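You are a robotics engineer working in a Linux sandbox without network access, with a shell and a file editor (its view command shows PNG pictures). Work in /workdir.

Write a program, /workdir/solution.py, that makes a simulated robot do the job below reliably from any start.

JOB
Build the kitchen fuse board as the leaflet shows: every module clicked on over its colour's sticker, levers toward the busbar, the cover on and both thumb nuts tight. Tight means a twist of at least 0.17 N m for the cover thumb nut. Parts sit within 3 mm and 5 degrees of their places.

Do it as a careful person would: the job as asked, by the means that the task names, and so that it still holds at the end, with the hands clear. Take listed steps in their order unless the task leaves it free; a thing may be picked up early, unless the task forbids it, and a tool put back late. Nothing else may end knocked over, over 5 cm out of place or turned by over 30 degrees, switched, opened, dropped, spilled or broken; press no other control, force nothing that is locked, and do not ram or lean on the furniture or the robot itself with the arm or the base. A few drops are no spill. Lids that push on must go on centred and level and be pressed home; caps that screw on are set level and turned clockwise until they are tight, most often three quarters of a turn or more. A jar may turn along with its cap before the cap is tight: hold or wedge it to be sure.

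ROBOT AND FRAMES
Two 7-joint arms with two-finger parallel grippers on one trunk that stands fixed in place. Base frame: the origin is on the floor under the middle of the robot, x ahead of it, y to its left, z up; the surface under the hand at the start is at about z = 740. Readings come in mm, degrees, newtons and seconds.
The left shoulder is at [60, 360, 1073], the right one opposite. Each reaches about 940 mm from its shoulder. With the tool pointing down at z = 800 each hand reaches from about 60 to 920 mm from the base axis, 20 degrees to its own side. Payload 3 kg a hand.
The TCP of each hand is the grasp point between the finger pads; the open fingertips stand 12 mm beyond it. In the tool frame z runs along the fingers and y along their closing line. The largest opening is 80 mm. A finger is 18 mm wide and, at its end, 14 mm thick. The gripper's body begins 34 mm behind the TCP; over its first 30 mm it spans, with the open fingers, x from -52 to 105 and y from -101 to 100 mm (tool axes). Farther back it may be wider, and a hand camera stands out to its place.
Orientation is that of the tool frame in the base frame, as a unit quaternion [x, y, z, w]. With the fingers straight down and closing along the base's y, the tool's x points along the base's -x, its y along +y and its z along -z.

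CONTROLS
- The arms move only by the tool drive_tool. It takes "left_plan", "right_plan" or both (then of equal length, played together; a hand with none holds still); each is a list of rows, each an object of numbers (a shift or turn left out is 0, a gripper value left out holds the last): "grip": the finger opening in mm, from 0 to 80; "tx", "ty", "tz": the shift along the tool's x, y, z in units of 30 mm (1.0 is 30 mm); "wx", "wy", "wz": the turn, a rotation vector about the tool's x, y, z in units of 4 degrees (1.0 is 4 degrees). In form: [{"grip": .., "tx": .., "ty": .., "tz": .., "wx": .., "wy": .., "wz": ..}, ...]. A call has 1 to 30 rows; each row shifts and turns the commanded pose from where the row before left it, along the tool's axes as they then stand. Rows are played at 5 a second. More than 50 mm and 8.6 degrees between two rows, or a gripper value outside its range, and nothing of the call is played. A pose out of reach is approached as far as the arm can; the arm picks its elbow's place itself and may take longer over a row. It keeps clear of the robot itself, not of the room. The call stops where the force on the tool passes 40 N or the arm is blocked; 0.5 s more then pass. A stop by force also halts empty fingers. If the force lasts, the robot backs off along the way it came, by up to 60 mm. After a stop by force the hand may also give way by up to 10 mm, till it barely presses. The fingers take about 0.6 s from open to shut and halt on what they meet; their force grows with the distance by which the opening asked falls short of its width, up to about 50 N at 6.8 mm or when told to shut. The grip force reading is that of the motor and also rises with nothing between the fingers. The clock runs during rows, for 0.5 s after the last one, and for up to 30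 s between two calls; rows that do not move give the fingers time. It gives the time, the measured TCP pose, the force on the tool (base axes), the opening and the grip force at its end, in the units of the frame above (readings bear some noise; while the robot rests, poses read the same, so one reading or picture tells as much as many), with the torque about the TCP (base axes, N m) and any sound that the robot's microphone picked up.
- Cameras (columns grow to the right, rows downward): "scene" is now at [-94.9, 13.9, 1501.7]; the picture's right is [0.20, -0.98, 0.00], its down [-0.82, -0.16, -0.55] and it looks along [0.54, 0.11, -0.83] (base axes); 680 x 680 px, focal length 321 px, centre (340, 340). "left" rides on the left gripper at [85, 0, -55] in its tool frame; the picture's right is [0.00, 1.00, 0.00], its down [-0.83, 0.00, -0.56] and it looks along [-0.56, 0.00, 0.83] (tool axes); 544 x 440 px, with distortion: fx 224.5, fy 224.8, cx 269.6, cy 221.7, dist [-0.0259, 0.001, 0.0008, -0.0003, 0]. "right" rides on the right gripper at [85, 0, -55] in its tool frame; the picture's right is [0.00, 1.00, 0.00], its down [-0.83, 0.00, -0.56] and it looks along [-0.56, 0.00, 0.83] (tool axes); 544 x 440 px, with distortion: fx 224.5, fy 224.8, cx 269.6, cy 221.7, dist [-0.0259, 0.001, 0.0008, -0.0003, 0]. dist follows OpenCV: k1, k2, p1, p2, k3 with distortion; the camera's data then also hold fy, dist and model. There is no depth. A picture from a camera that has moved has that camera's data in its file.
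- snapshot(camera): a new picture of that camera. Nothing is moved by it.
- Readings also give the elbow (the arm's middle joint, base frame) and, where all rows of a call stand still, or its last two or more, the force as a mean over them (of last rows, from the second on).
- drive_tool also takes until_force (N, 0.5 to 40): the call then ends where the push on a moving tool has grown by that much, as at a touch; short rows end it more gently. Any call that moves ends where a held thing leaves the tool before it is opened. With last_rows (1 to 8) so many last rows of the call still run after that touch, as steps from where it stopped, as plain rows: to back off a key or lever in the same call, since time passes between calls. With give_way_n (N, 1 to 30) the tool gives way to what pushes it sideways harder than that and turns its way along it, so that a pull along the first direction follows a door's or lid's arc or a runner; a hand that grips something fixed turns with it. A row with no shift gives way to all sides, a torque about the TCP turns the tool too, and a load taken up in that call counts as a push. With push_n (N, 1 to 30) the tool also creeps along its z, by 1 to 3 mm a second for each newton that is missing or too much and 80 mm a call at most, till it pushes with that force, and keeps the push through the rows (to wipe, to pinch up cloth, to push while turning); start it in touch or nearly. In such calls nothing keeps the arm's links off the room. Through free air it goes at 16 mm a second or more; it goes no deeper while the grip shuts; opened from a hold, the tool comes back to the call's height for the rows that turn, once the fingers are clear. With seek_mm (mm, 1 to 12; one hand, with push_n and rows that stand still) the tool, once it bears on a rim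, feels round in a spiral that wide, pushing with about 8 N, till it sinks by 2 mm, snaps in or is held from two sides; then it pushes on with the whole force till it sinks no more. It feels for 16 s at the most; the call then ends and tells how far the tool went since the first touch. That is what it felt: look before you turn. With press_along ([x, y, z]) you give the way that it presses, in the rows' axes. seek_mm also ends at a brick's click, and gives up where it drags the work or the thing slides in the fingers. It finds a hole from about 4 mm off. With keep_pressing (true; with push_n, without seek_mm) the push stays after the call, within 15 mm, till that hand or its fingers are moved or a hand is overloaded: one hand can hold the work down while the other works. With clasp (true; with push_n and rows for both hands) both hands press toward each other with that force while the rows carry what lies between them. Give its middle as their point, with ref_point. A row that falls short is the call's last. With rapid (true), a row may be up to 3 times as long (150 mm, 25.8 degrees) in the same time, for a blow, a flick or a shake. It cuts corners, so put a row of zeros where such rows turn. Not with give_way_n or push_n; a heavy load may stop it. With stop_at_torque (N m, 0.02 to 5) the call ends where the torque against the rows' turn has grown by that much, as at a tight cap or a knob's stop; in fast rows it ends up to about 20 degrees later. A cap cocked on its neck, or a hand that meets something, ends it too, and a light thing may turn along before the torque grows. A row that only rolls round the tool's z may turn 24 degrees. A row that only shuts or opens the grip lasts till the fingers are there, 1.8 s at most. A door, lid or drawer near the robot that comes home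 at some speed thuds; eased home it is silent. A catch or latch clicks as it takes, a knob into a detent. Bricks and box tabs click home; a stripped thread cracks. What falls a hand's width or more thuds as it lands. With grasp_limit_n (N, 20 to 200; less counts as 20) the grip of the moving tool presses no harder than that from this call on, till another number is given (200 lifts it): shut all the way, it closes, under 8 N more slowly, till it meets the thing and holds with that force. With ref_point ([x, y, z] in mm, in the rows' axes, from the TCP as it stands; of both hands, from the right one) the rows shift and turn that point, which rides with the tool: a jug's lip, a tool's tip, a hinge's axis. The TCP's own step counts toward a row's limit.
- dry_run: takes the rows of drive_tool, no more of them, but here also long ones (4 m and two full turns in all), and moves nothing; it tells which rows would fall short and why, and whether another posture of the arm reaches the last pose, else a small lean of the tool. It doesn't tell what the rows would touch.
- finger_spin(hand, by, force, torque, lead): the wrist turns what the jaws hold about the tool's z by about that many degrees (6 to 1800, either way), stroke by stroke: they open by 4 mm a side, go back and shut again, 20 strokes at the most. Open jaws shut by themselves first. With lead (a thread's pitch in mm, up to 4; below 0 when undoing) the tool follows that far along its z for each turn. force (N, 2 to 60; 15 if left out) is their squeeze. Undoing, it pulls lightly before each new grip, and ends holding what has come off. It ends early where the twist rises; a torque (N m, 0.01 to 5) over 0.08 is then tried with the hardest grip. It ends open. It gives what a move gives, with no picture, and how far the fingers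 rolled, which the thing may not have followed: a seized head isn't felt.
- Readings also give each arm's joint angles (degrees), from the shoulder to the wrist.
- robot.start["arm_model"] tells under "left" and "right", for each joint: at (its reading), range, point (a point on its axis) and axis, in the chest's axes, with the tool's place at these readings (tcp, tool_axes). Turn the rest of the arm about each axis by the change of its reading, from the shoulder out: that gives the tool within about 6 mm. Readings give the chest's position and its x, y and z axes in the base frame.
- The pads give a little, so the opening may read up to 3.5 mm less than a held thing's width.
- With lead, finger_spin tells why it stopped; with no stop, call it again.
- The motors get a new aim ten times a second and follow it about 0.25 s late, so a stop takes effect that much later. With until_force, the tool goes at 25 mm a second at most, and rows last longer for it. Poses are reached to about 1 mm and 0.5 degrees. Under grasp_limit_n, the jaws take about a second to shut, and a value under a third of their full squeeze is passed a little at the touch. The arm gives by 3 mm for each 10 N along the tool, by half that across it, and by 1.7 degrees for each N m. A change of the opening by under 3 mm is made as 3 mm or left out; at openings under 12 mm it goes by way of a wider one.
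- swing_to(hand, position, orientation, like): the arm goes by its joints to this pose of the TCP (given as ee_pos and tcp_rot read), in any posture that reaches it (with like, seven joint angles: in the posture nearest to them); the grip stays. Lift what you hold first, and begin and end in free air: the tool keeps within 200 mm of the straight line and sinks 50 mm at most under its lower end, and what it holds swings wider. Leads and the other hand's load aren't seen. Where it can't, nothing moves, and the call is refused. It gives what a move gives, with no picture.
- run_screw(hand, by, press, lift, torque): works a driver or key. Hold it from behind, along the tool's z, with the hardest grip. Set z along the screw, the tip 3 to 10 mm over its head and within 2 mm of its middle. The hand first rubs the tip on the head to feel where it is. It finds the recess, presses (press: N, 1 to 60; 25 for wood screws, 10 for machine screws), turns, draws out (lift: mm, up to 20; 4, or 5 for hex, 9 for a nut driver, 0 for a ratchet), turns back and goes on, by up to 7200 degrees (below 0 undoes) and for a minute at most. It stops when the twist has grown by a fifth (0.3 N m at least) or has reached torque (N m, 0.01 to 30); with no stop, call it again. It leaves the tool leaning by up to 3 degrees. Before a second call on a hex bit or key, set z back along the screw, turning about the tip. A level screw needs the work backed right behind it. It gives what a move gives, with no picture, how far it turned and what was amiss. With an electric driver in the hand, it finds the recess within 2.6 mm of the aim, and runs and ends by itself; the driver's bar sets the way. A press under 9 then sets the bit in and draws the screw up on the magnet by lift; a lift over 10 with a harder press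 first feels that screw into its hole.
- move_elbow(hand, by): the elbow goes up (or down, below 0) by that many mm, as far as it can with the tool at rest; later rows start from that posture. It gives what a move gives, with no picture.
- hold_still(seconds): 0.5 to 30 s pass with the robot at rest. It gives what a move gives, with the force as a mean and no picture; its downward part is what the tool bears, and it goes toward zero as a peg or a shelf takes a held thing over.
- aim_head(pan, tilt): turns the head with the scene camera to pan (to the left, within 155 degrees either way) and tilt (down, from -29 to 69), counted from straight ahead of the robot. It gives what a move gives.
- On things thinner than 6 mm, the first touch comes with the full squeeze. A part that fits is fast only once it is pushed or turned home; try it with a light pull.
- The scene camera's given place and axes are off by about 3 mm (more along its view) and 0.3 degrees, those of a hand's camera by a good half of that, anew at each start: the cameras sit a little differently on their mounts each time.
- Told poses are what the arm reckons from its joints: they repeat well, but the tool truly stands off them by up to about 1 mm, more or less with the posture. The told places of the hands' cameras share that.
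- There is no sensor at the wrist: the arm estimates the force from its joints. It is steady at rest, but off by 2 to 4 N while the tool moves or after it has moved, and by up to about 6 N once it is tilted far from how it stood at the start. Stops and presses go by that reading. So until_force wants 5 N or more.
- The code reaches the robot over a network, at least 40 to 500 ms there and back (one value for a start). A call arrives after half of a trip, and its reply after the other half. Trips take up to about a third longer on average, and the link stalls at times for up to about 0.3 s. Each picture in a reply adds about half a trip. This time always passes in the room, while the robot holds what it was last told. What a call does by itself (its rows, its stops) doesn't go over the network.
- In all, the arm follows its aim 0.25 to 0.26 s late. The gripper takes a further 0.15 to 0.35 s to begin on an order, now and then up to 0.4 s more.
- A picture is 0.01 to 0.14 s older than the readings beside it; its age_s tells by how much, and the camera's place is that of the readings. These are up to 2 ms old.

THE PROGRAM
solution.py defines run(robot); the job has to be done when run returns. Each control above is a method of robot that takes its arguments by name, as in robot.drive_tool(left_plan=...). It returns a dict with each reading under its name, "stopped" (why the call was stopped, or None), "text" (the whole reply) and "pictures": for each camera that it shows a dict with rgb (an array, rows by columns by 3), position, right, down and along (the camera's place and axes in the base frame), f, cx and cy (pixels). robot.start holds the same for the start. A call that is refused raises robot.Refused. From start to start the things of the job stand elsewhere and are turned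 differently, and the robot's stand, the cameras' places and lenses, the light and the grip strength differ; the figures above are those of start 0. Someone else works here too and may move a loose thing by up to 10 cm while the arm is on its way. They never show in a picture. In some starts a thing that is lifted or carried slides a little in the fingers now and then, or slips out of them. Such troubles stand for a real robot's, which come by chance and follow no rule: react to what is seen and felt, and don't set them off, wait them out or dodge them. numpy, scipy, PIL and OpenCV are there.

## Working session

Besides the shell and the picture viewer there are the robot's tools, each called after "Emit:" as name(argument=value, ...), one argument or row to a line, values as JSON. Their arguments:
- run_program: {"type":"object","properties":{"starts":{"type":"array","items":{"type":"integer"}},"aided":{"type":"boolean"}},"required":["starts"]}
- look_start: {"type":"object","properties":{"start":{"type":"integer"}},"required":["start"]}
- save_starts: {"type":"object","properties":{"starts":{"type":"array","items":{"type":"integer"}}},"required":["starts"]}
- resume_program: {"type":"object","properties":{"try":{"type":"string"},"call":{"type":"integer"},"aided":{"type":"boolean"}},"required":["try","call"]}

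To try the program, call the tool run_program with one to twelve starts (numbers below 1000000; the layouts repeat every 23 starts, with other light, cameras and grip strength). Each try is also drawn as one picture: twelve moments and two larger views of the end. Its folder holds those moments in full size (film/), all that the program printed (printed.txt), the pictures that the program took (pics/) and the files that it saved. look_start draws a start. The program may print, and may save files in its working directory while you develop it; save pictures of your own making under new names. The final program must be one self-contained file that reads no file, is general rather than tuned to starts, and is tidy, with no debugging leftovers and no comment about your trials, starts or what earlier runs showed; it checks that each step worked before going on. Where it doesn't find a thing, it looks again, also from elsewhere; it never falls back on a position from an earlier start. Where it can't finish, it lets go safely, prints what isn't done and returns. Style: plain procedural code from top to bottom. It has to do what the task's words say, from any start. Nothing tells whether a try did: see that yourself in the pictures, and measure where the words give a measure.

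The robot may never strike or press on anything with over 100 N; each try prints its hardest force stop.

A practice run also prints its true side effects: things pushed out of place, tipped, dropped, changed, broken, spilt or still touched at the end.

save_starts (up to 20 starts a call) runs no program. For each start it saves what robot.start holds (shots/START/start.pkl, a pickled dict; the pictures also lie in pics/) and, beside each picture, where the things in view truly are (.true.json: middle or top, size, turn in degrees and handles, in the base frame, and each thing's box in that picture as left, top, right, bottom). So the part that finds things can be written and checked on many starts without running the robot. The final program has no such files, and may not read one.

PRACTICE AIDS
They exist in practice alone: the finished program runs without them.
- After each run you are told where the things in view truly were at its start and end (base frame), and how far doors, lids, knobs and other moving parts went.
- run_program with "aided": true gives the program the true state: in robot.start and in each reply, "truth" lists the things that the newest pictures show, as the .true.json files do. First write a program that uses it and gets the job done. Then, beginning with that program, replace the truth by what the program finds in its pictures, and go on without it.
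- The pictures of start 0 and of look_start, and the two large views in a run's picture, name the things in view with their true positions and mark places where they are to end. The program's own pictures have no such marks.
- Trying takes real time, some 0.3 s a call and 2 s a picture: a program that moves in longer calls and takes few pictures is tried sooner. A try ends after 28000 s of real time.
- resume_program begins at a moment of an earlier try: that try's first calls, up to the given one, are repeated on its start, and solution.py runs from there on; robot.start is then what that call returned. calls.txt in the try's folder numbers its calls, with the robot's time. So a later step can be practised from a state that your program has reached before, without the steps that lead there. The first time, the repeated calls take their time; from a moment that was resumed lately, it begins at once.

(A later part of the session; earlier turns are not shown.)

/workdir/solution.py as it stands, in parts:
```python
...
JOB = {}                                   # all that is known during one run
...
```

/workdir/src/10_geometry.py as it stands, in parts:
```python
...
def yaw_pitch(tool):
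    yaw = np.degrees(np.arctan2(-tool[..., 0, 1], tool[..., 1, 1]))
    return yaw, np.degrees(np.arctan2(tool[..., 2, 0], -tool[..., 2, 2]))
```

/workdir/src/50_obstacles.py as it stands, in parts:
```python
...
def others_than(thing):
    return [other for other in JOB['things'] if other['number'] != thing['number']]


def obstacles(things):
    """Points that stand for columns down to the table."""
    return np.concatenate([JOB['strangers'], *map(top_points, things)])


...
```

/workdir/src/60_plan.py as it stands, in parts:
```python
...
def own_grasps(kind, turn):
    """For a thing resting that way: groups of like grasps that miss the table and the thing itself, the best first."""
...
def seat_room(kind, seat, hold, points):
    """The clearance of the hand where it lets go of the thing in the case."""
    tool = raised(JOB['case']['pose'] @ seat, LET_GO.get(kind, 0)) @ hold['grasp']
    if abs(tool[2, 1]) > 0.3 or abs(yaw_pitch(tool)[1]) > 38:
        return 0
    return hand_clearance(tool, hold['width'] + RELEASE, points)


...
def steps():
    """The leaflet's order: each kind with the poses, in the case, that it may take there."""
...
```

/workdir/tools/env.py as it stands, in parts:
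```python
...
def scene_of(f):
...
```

View /workdir/view/a.png

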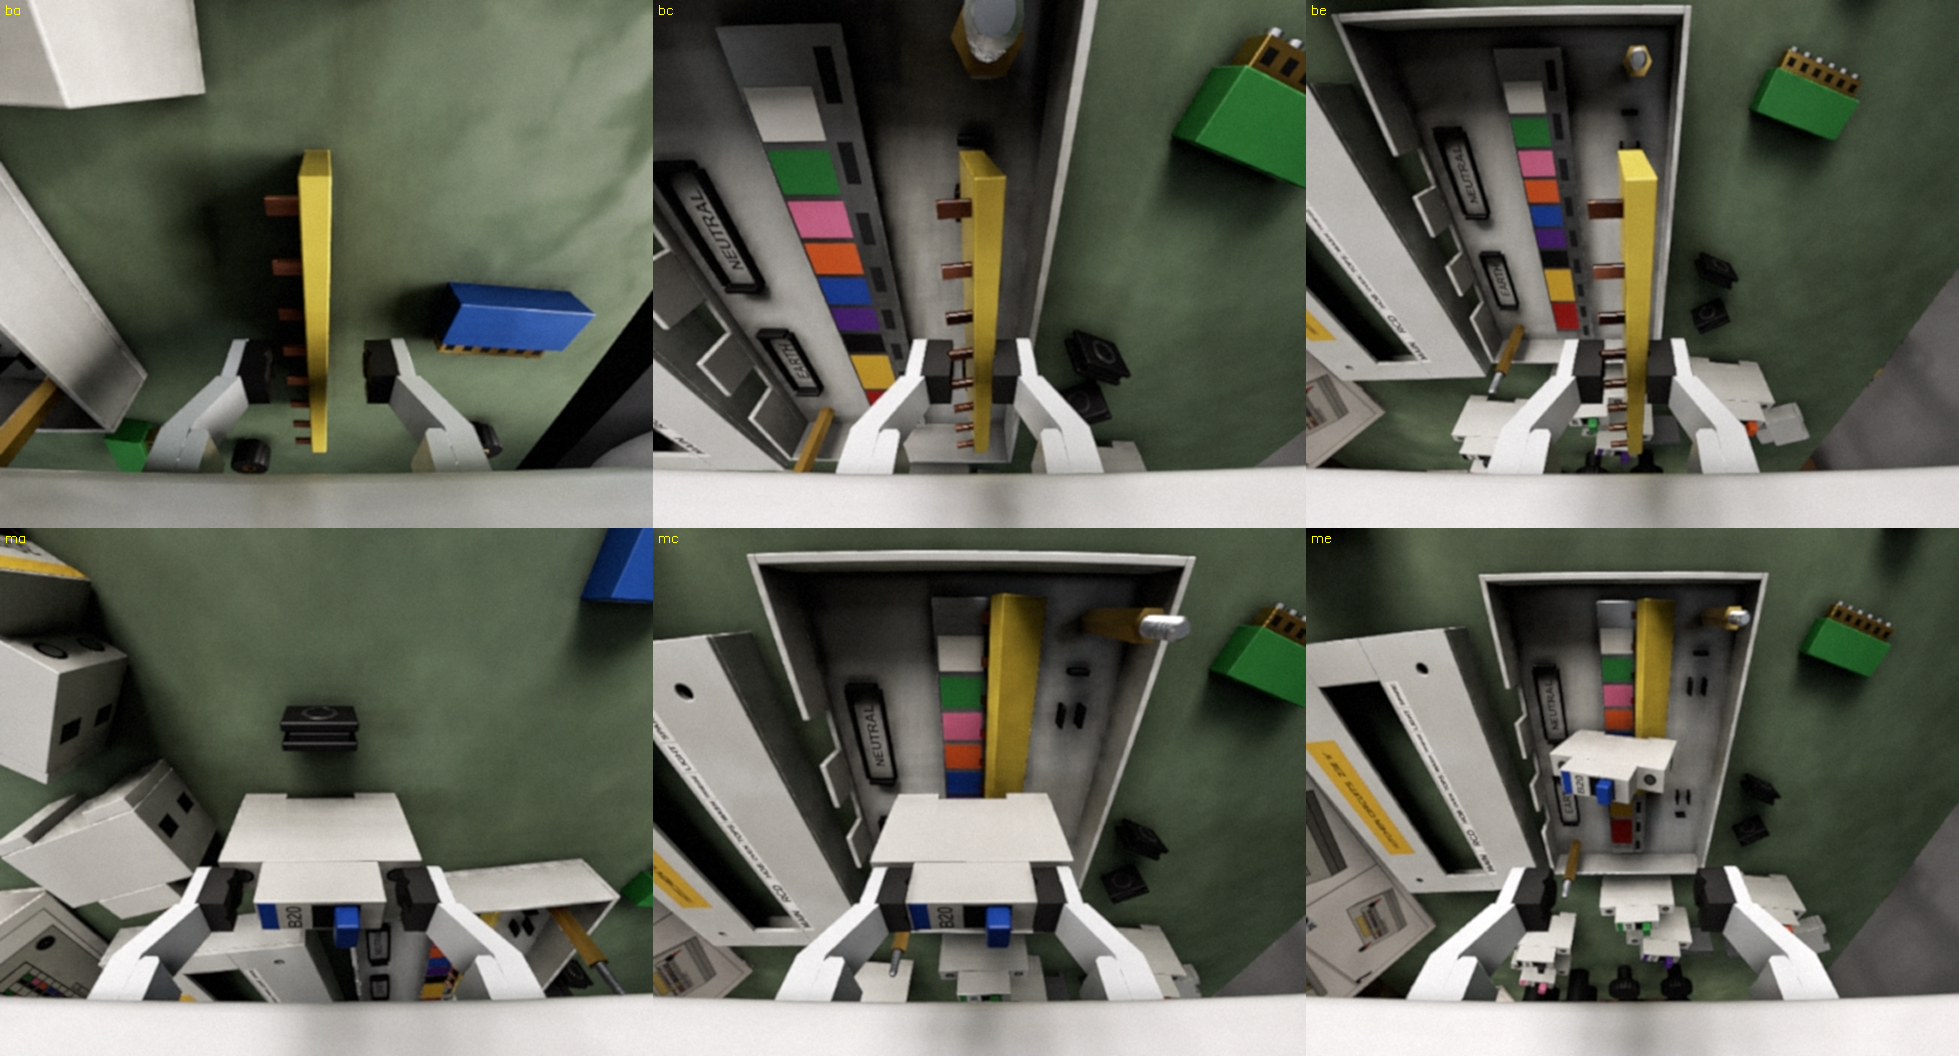

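```bash
cd /workdir && cat > /tmp/t.py <<'E'
exec(open('/workdir/tools/env.py').read())
scene_of('runs/010_start33')
for kind,seats in steps()[:15]:
    th=[t for t in JOB['things'] if t['kind']==kind and 'seat' not in t][0]
    th['seat']=seats[0]; th['pose']=JOB['case']['pose']@seats[0]
th=[t for t in JOB['things'] if t['kind']=='end stop'][0]
pts=obstacles(others_than(th))
for kind,seats in steps()[15:17]:
  for g in own_grasps('end stop',UPRIGHT[0]):
    if g[0]['site']: continue
    r=[seat_room(kind,seats[0],h,pts) for h in g]
    print(np.round(yaw_pitch(g[0]['grasp'])),len(g),[(k,x,g[k]['grasp'][:3,3].round(1).tolist()) for k,x in enumerate(r) if x][:5])
E
python /tmp/t.py
```

```text
[-0. -0.] 60 []
[-0. 15.] 63 []
[ -0. -15.] 63 [(30, 0.6, [-8.0, 0.0, 33.5]), (38, 0.6, [-8.0, 0.0, 36.5]), (45, 0.6, [-8.0, 0.0, 39.5]), (47, 0.6, [-10.0, 0.0, 33.5]), (51, 1.5, [-10.0, 0.0, 36.5])]
[-0. 30.] 58 []
[ -0. -30.] 58 [(41, 0.6, [-10.0, 0.0, 30.0]), (42, 0.6, [-10.0, 0.0, 33.5]), (50, 0.6, [-10.0, 0.0, 36.5]), (55, 0.6, [-10.0, 0.0, 39.5])]
[180.  -0.] 60 []
[180.  15.] 63 [(30, 0.6, [-8.0, 0.0, 33.5]), (38, 0.6, [-8.0, 0.0, 36.5]), (45, 0.6, [-8.0, 0.0, 39.5]), (47, 0.6, [-10.0, 0.0, 33.5]), (51, 1.5, [-10.0, 0.0, 36.5])]
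[180. -15.] 63 []
[180.  30.] 58 [(41, 0.6, [-10.0, 0.0, 30.0]), (42, 0.6, [-10.0, 0.0, 33.5]), (50, 0.6, [-10.0, 0.0, 36.5]), (55, 0.6, [-10.0, 0.0, 39.5])]
[180. -30.] 58 []
[-0. -0.] 60 []
[-0. 15.] 63 [(30, 0.6, [8.0, 0.0, 33.5]), (38, 0.6, [8.0, 0.0, 36.5]), (45, 0.6, [8.0, 0.0, 39.5]), (47, 0.6, [10.0, 0.0, 33.5]), (51, 1.5, [10.0, 0.0, 36.5])]
[ -0. -15.] 63 []
[-0. 30.] 58 [(41, 0.6, [10.0, 0.0, 30.0]), (42, 0.6, [10.0, 0.0, 33.5]), (50, 0.6, [10.0, 0.0, 36.5]), (55, 0.6, [10.0, 0.0, 39.5])]
[ -0. -30.] 58 []
[180.  -0.] 60 []
[180.  15.] 63 []
[180. -15.] 63 [(30, 0.6, [8.0, -0.0, 33.5]), (38, 0.6, [8.0, -0.0, 36.5]), (45, 0.6, [8.0, -0.0, 39.5]), (47, 0.6, [10.0, -0.0, 33.5]), (51, 1.5, [10.0, -0.0, 36.5])]
[180.  30.] 58 []
[180. -30.] 58 [(41, 0.6, [10.0, -0.0, 30.0]), (42, 0.6, [10.0, -0.0, 33.5]), (50, 0.6, [10.0, -0.0, 36.5]), (55, 0.6, [10.0, -0.0, 39.5])]
```

```bash
cd /workdir && cat runs/009_start0/printed.txt | cut -c1-260 | head -30; cat exp/e6.py; head -20 runs/007_start0/calls.txt | cut -c1-200; ls runs/005_start0 | tr '\n' ' '; ls runs/004_start0/*.png | xargs -n1 basename | tr '\n' ' '
```

```text
[ 85.52   0.5  -55.06] [[0.0007, 1.0, -0.0006], [-0.8261, 0.0003, -0.5635], [-0.5635, 0.001, 0.8261]]
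[ 84.89   0.39 -55.69] [[0.0013, 1.0, 0.0005], [-0.8277, 0.0012, -0.5613], [-0.5613, 0.0003, 0.8277]]
[ 84.24  -0.29 -55.71] [[0.0009, 1.0, 0.0012], [-0.8279, 0.0015, -0.5609], [-0.5608, -0.0004, 0.8279]]
[ 86.12  -0.56 -54.92] [[0.0012, 1.0, -0.0008], [-0.8264, 0.0006, -0.5631], [-0.5632, 0.0013, 0.8264]]
taken
['stopped', 'text', 'taken', 'pictures']
## touch -30 t 37.2 [419.3, 400.3, 755.0] F [-0.1, 0.3, 1.0] op 54.0 ["stopped in row 17 (left hand): the force on the tool changed by as much as was asked; the commanded pose now lies on the row's lin"]
[  19.    21.3  -20.1  150.8  163.7   21.8 -161.3] [-0.05, -0.11, -0.13]
## touch -40 t 46.6 [420.6, 399.7, 762.9] F [-0.7, 0.4, -1.0] op 54.0 ["stopped in row 15 (left hand): the force on the tool changed by as much as was asked; the commanded pose now lies on the row's lin"]
[  74.4   43.5  -57.8  159.5  161.2   44.  -125.1] [-0.02, -0.16, 0.03]
## touch -50 t 59.9 [419.4, 399.6, 856.8] F [-0.6, 1.7, 1.3] op 54.0 []
[114.8  78.7 -66.3 172.9 163.3  56.8 -80.4] [-0.11, 0.06, -0.16]
## touch 50 t 72.8 [350.6, 379.4, 758.3] F [-0.9, 0.7, 0.5] op 54.0 ["stopped in row 16 (left hand): the force on the tool changed by as much as was asked; the commanded pose now lies on the row's lin"]
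[ 61.1  52.7 -67.  153.6  88.2  83.8  -9.4] [0.01, 0.0, -0.04]
## touch 60 t 80.1 [330.0, 370.9, 762.4] F [-0.4, 1.1, 2.0] op 54.0 ["stopped in row 15 (left hand): the force on the tool changed by as much as was asked; the commanded pose now lies on the row's lin"]
[ 36.8  50.1 -56.4 150.5  83.3  98.7  -8.6] [-0.02, -0.14, -0.08]
## touch 66 t 86.7 [330.1, 371.6, 769.0] F [0.0, 0.4, 3.2] op 54.0 ["stopped in row 13 (left hand): the force on the tool changed by as much as was asked; the commanded pose now lies on the row's lin"]
[ 30.1  49.7 -53.3 147.8  79.1 102.3  -9.6] [0.26, -0.17, -0.13]
## touch 72 t 92.7 [329.4, 369.7, 775.4] F [0.0, 1.5, 1.6] op 54.0 ["stopped in row 10 (left hand): the force on the tool changed by as much as was asked; the commanded pose now lies on the row's lin"]
[ 24.5  50.1 -50.2 145.6  76.1 106.4 -11.1] [0.03, -0.06, -0.11]
def run(robot):
    np.set_printoptions(precision=2)
    dbegin(robot)
    swing('right',hand_pose((250,-450,1150),0))
    for yaw,pitch in ((0,0),(90,30),(170,10),(-60,20)):
        go(hand_pose((500,250,900),yaw,pitch)); call('hold_still',seconds=1); r=robot.snapshot(camera='left'); p=r['pictures']['left']; t=tool_now('left')
        print(t[:3,:3].T@(np.array(p['position'])-t[:3,3]),(np.array([p['right'],p['down'],p['along']])@t[:3,:3]).round(4).tolist())
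    print(r['text']); print(list(r))
    for yaw,pitch,P in ((0,-30,(420,400)),(0,-40,(420,400)),(0,-50,(420,400)),(90,50,(330,370)),(90,60,(330,370)),(90,66,(330,370)),(90,72,(330,370))):
        up(860); go(hand_pose((*P,860),yaw,pitch),grip=54); go(hand_pose((*P,800),yaw,pitch))
        go(hand_pose((*P,745),yaw,pitch),step=3,until_force=6); rep('touch %d'%pitch); print(joints_now('left'),JOB['reply']['left_wrist_torque']); keep('t%d'%pitch)
    up(900)
1 2.8 s swing_to
2 4.2 s drive_tool
3 7.8 s drive_tool
4 8.8 s drive_tool
5 9.6 s drive_tool
6 10.4 s drive_tool
7 11.2 s drive_tool
8 11.3 s snapshot
9 12.6 s drive_tool
10 13.8 s drive_tool
11 13.8 s snapshot
12 17.6 s drive_tool
13 18.7 s drive_tool
14 19.5 s drive_tool
15 20.3 s drive_tool
16 21.1 s drive_tool
17 21.2 s snapshot
18 23.9 s drive_tool
19 23.9 s snapshot
20 25.6 s drive_tool
blank0.json blank0.png blank1.json blank1.png blank2.json blank2.png blank3.json blank3.png blank4.json blank4.png calls.txt cov0.json cov0.png cov2.json cov2.png cov3.json cov3.png covb0.json covb0.png covb2.json covb2.png covb3.json covb3.png f0.json f0.png f1.json f1.png f2.json f2.png f3.json f3.png f4.json f4.png f5.json f5.png f6.json f6.png film film.png h0.json h0.png h1.json h1.png h2.json h2.png h3.json h3.png h4.json h4.png h5.json h5.png h6.json h6.png hand.json pics printed.txt solution.py stop0.json stop0.png stop1.json stop1.png stop2.json stop2.png stop3.json stop3.png stop4.json stop4.png blue0.png blue1.png blue2.png blue3.png bus0.png bus1.png bus2.png bus3.png bus4.png c00.png c01.png c02.png c03.png c04.png c05.png c06.png c07.png c08.png c09.png c10.png c11.png c12.png c13.png c14.png c15.png c16.png c17.png c18.png c19.png c20.png c21.png c22.png c23.png c24.png c25.png c26.png earth0.png earth1.png earth2.png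 earth3.png earth4.png film.png grom0.png grom1.png grom2.png grom3.png grom4.png neut0.png neut1.png neut2.png neut3.png neut4.png nut0.png nut1.png nut2.png nut3.png nut4.png red0.png red1.png red2.png red3.png yel0.png yel1.png yel2.png yel3.png 
```

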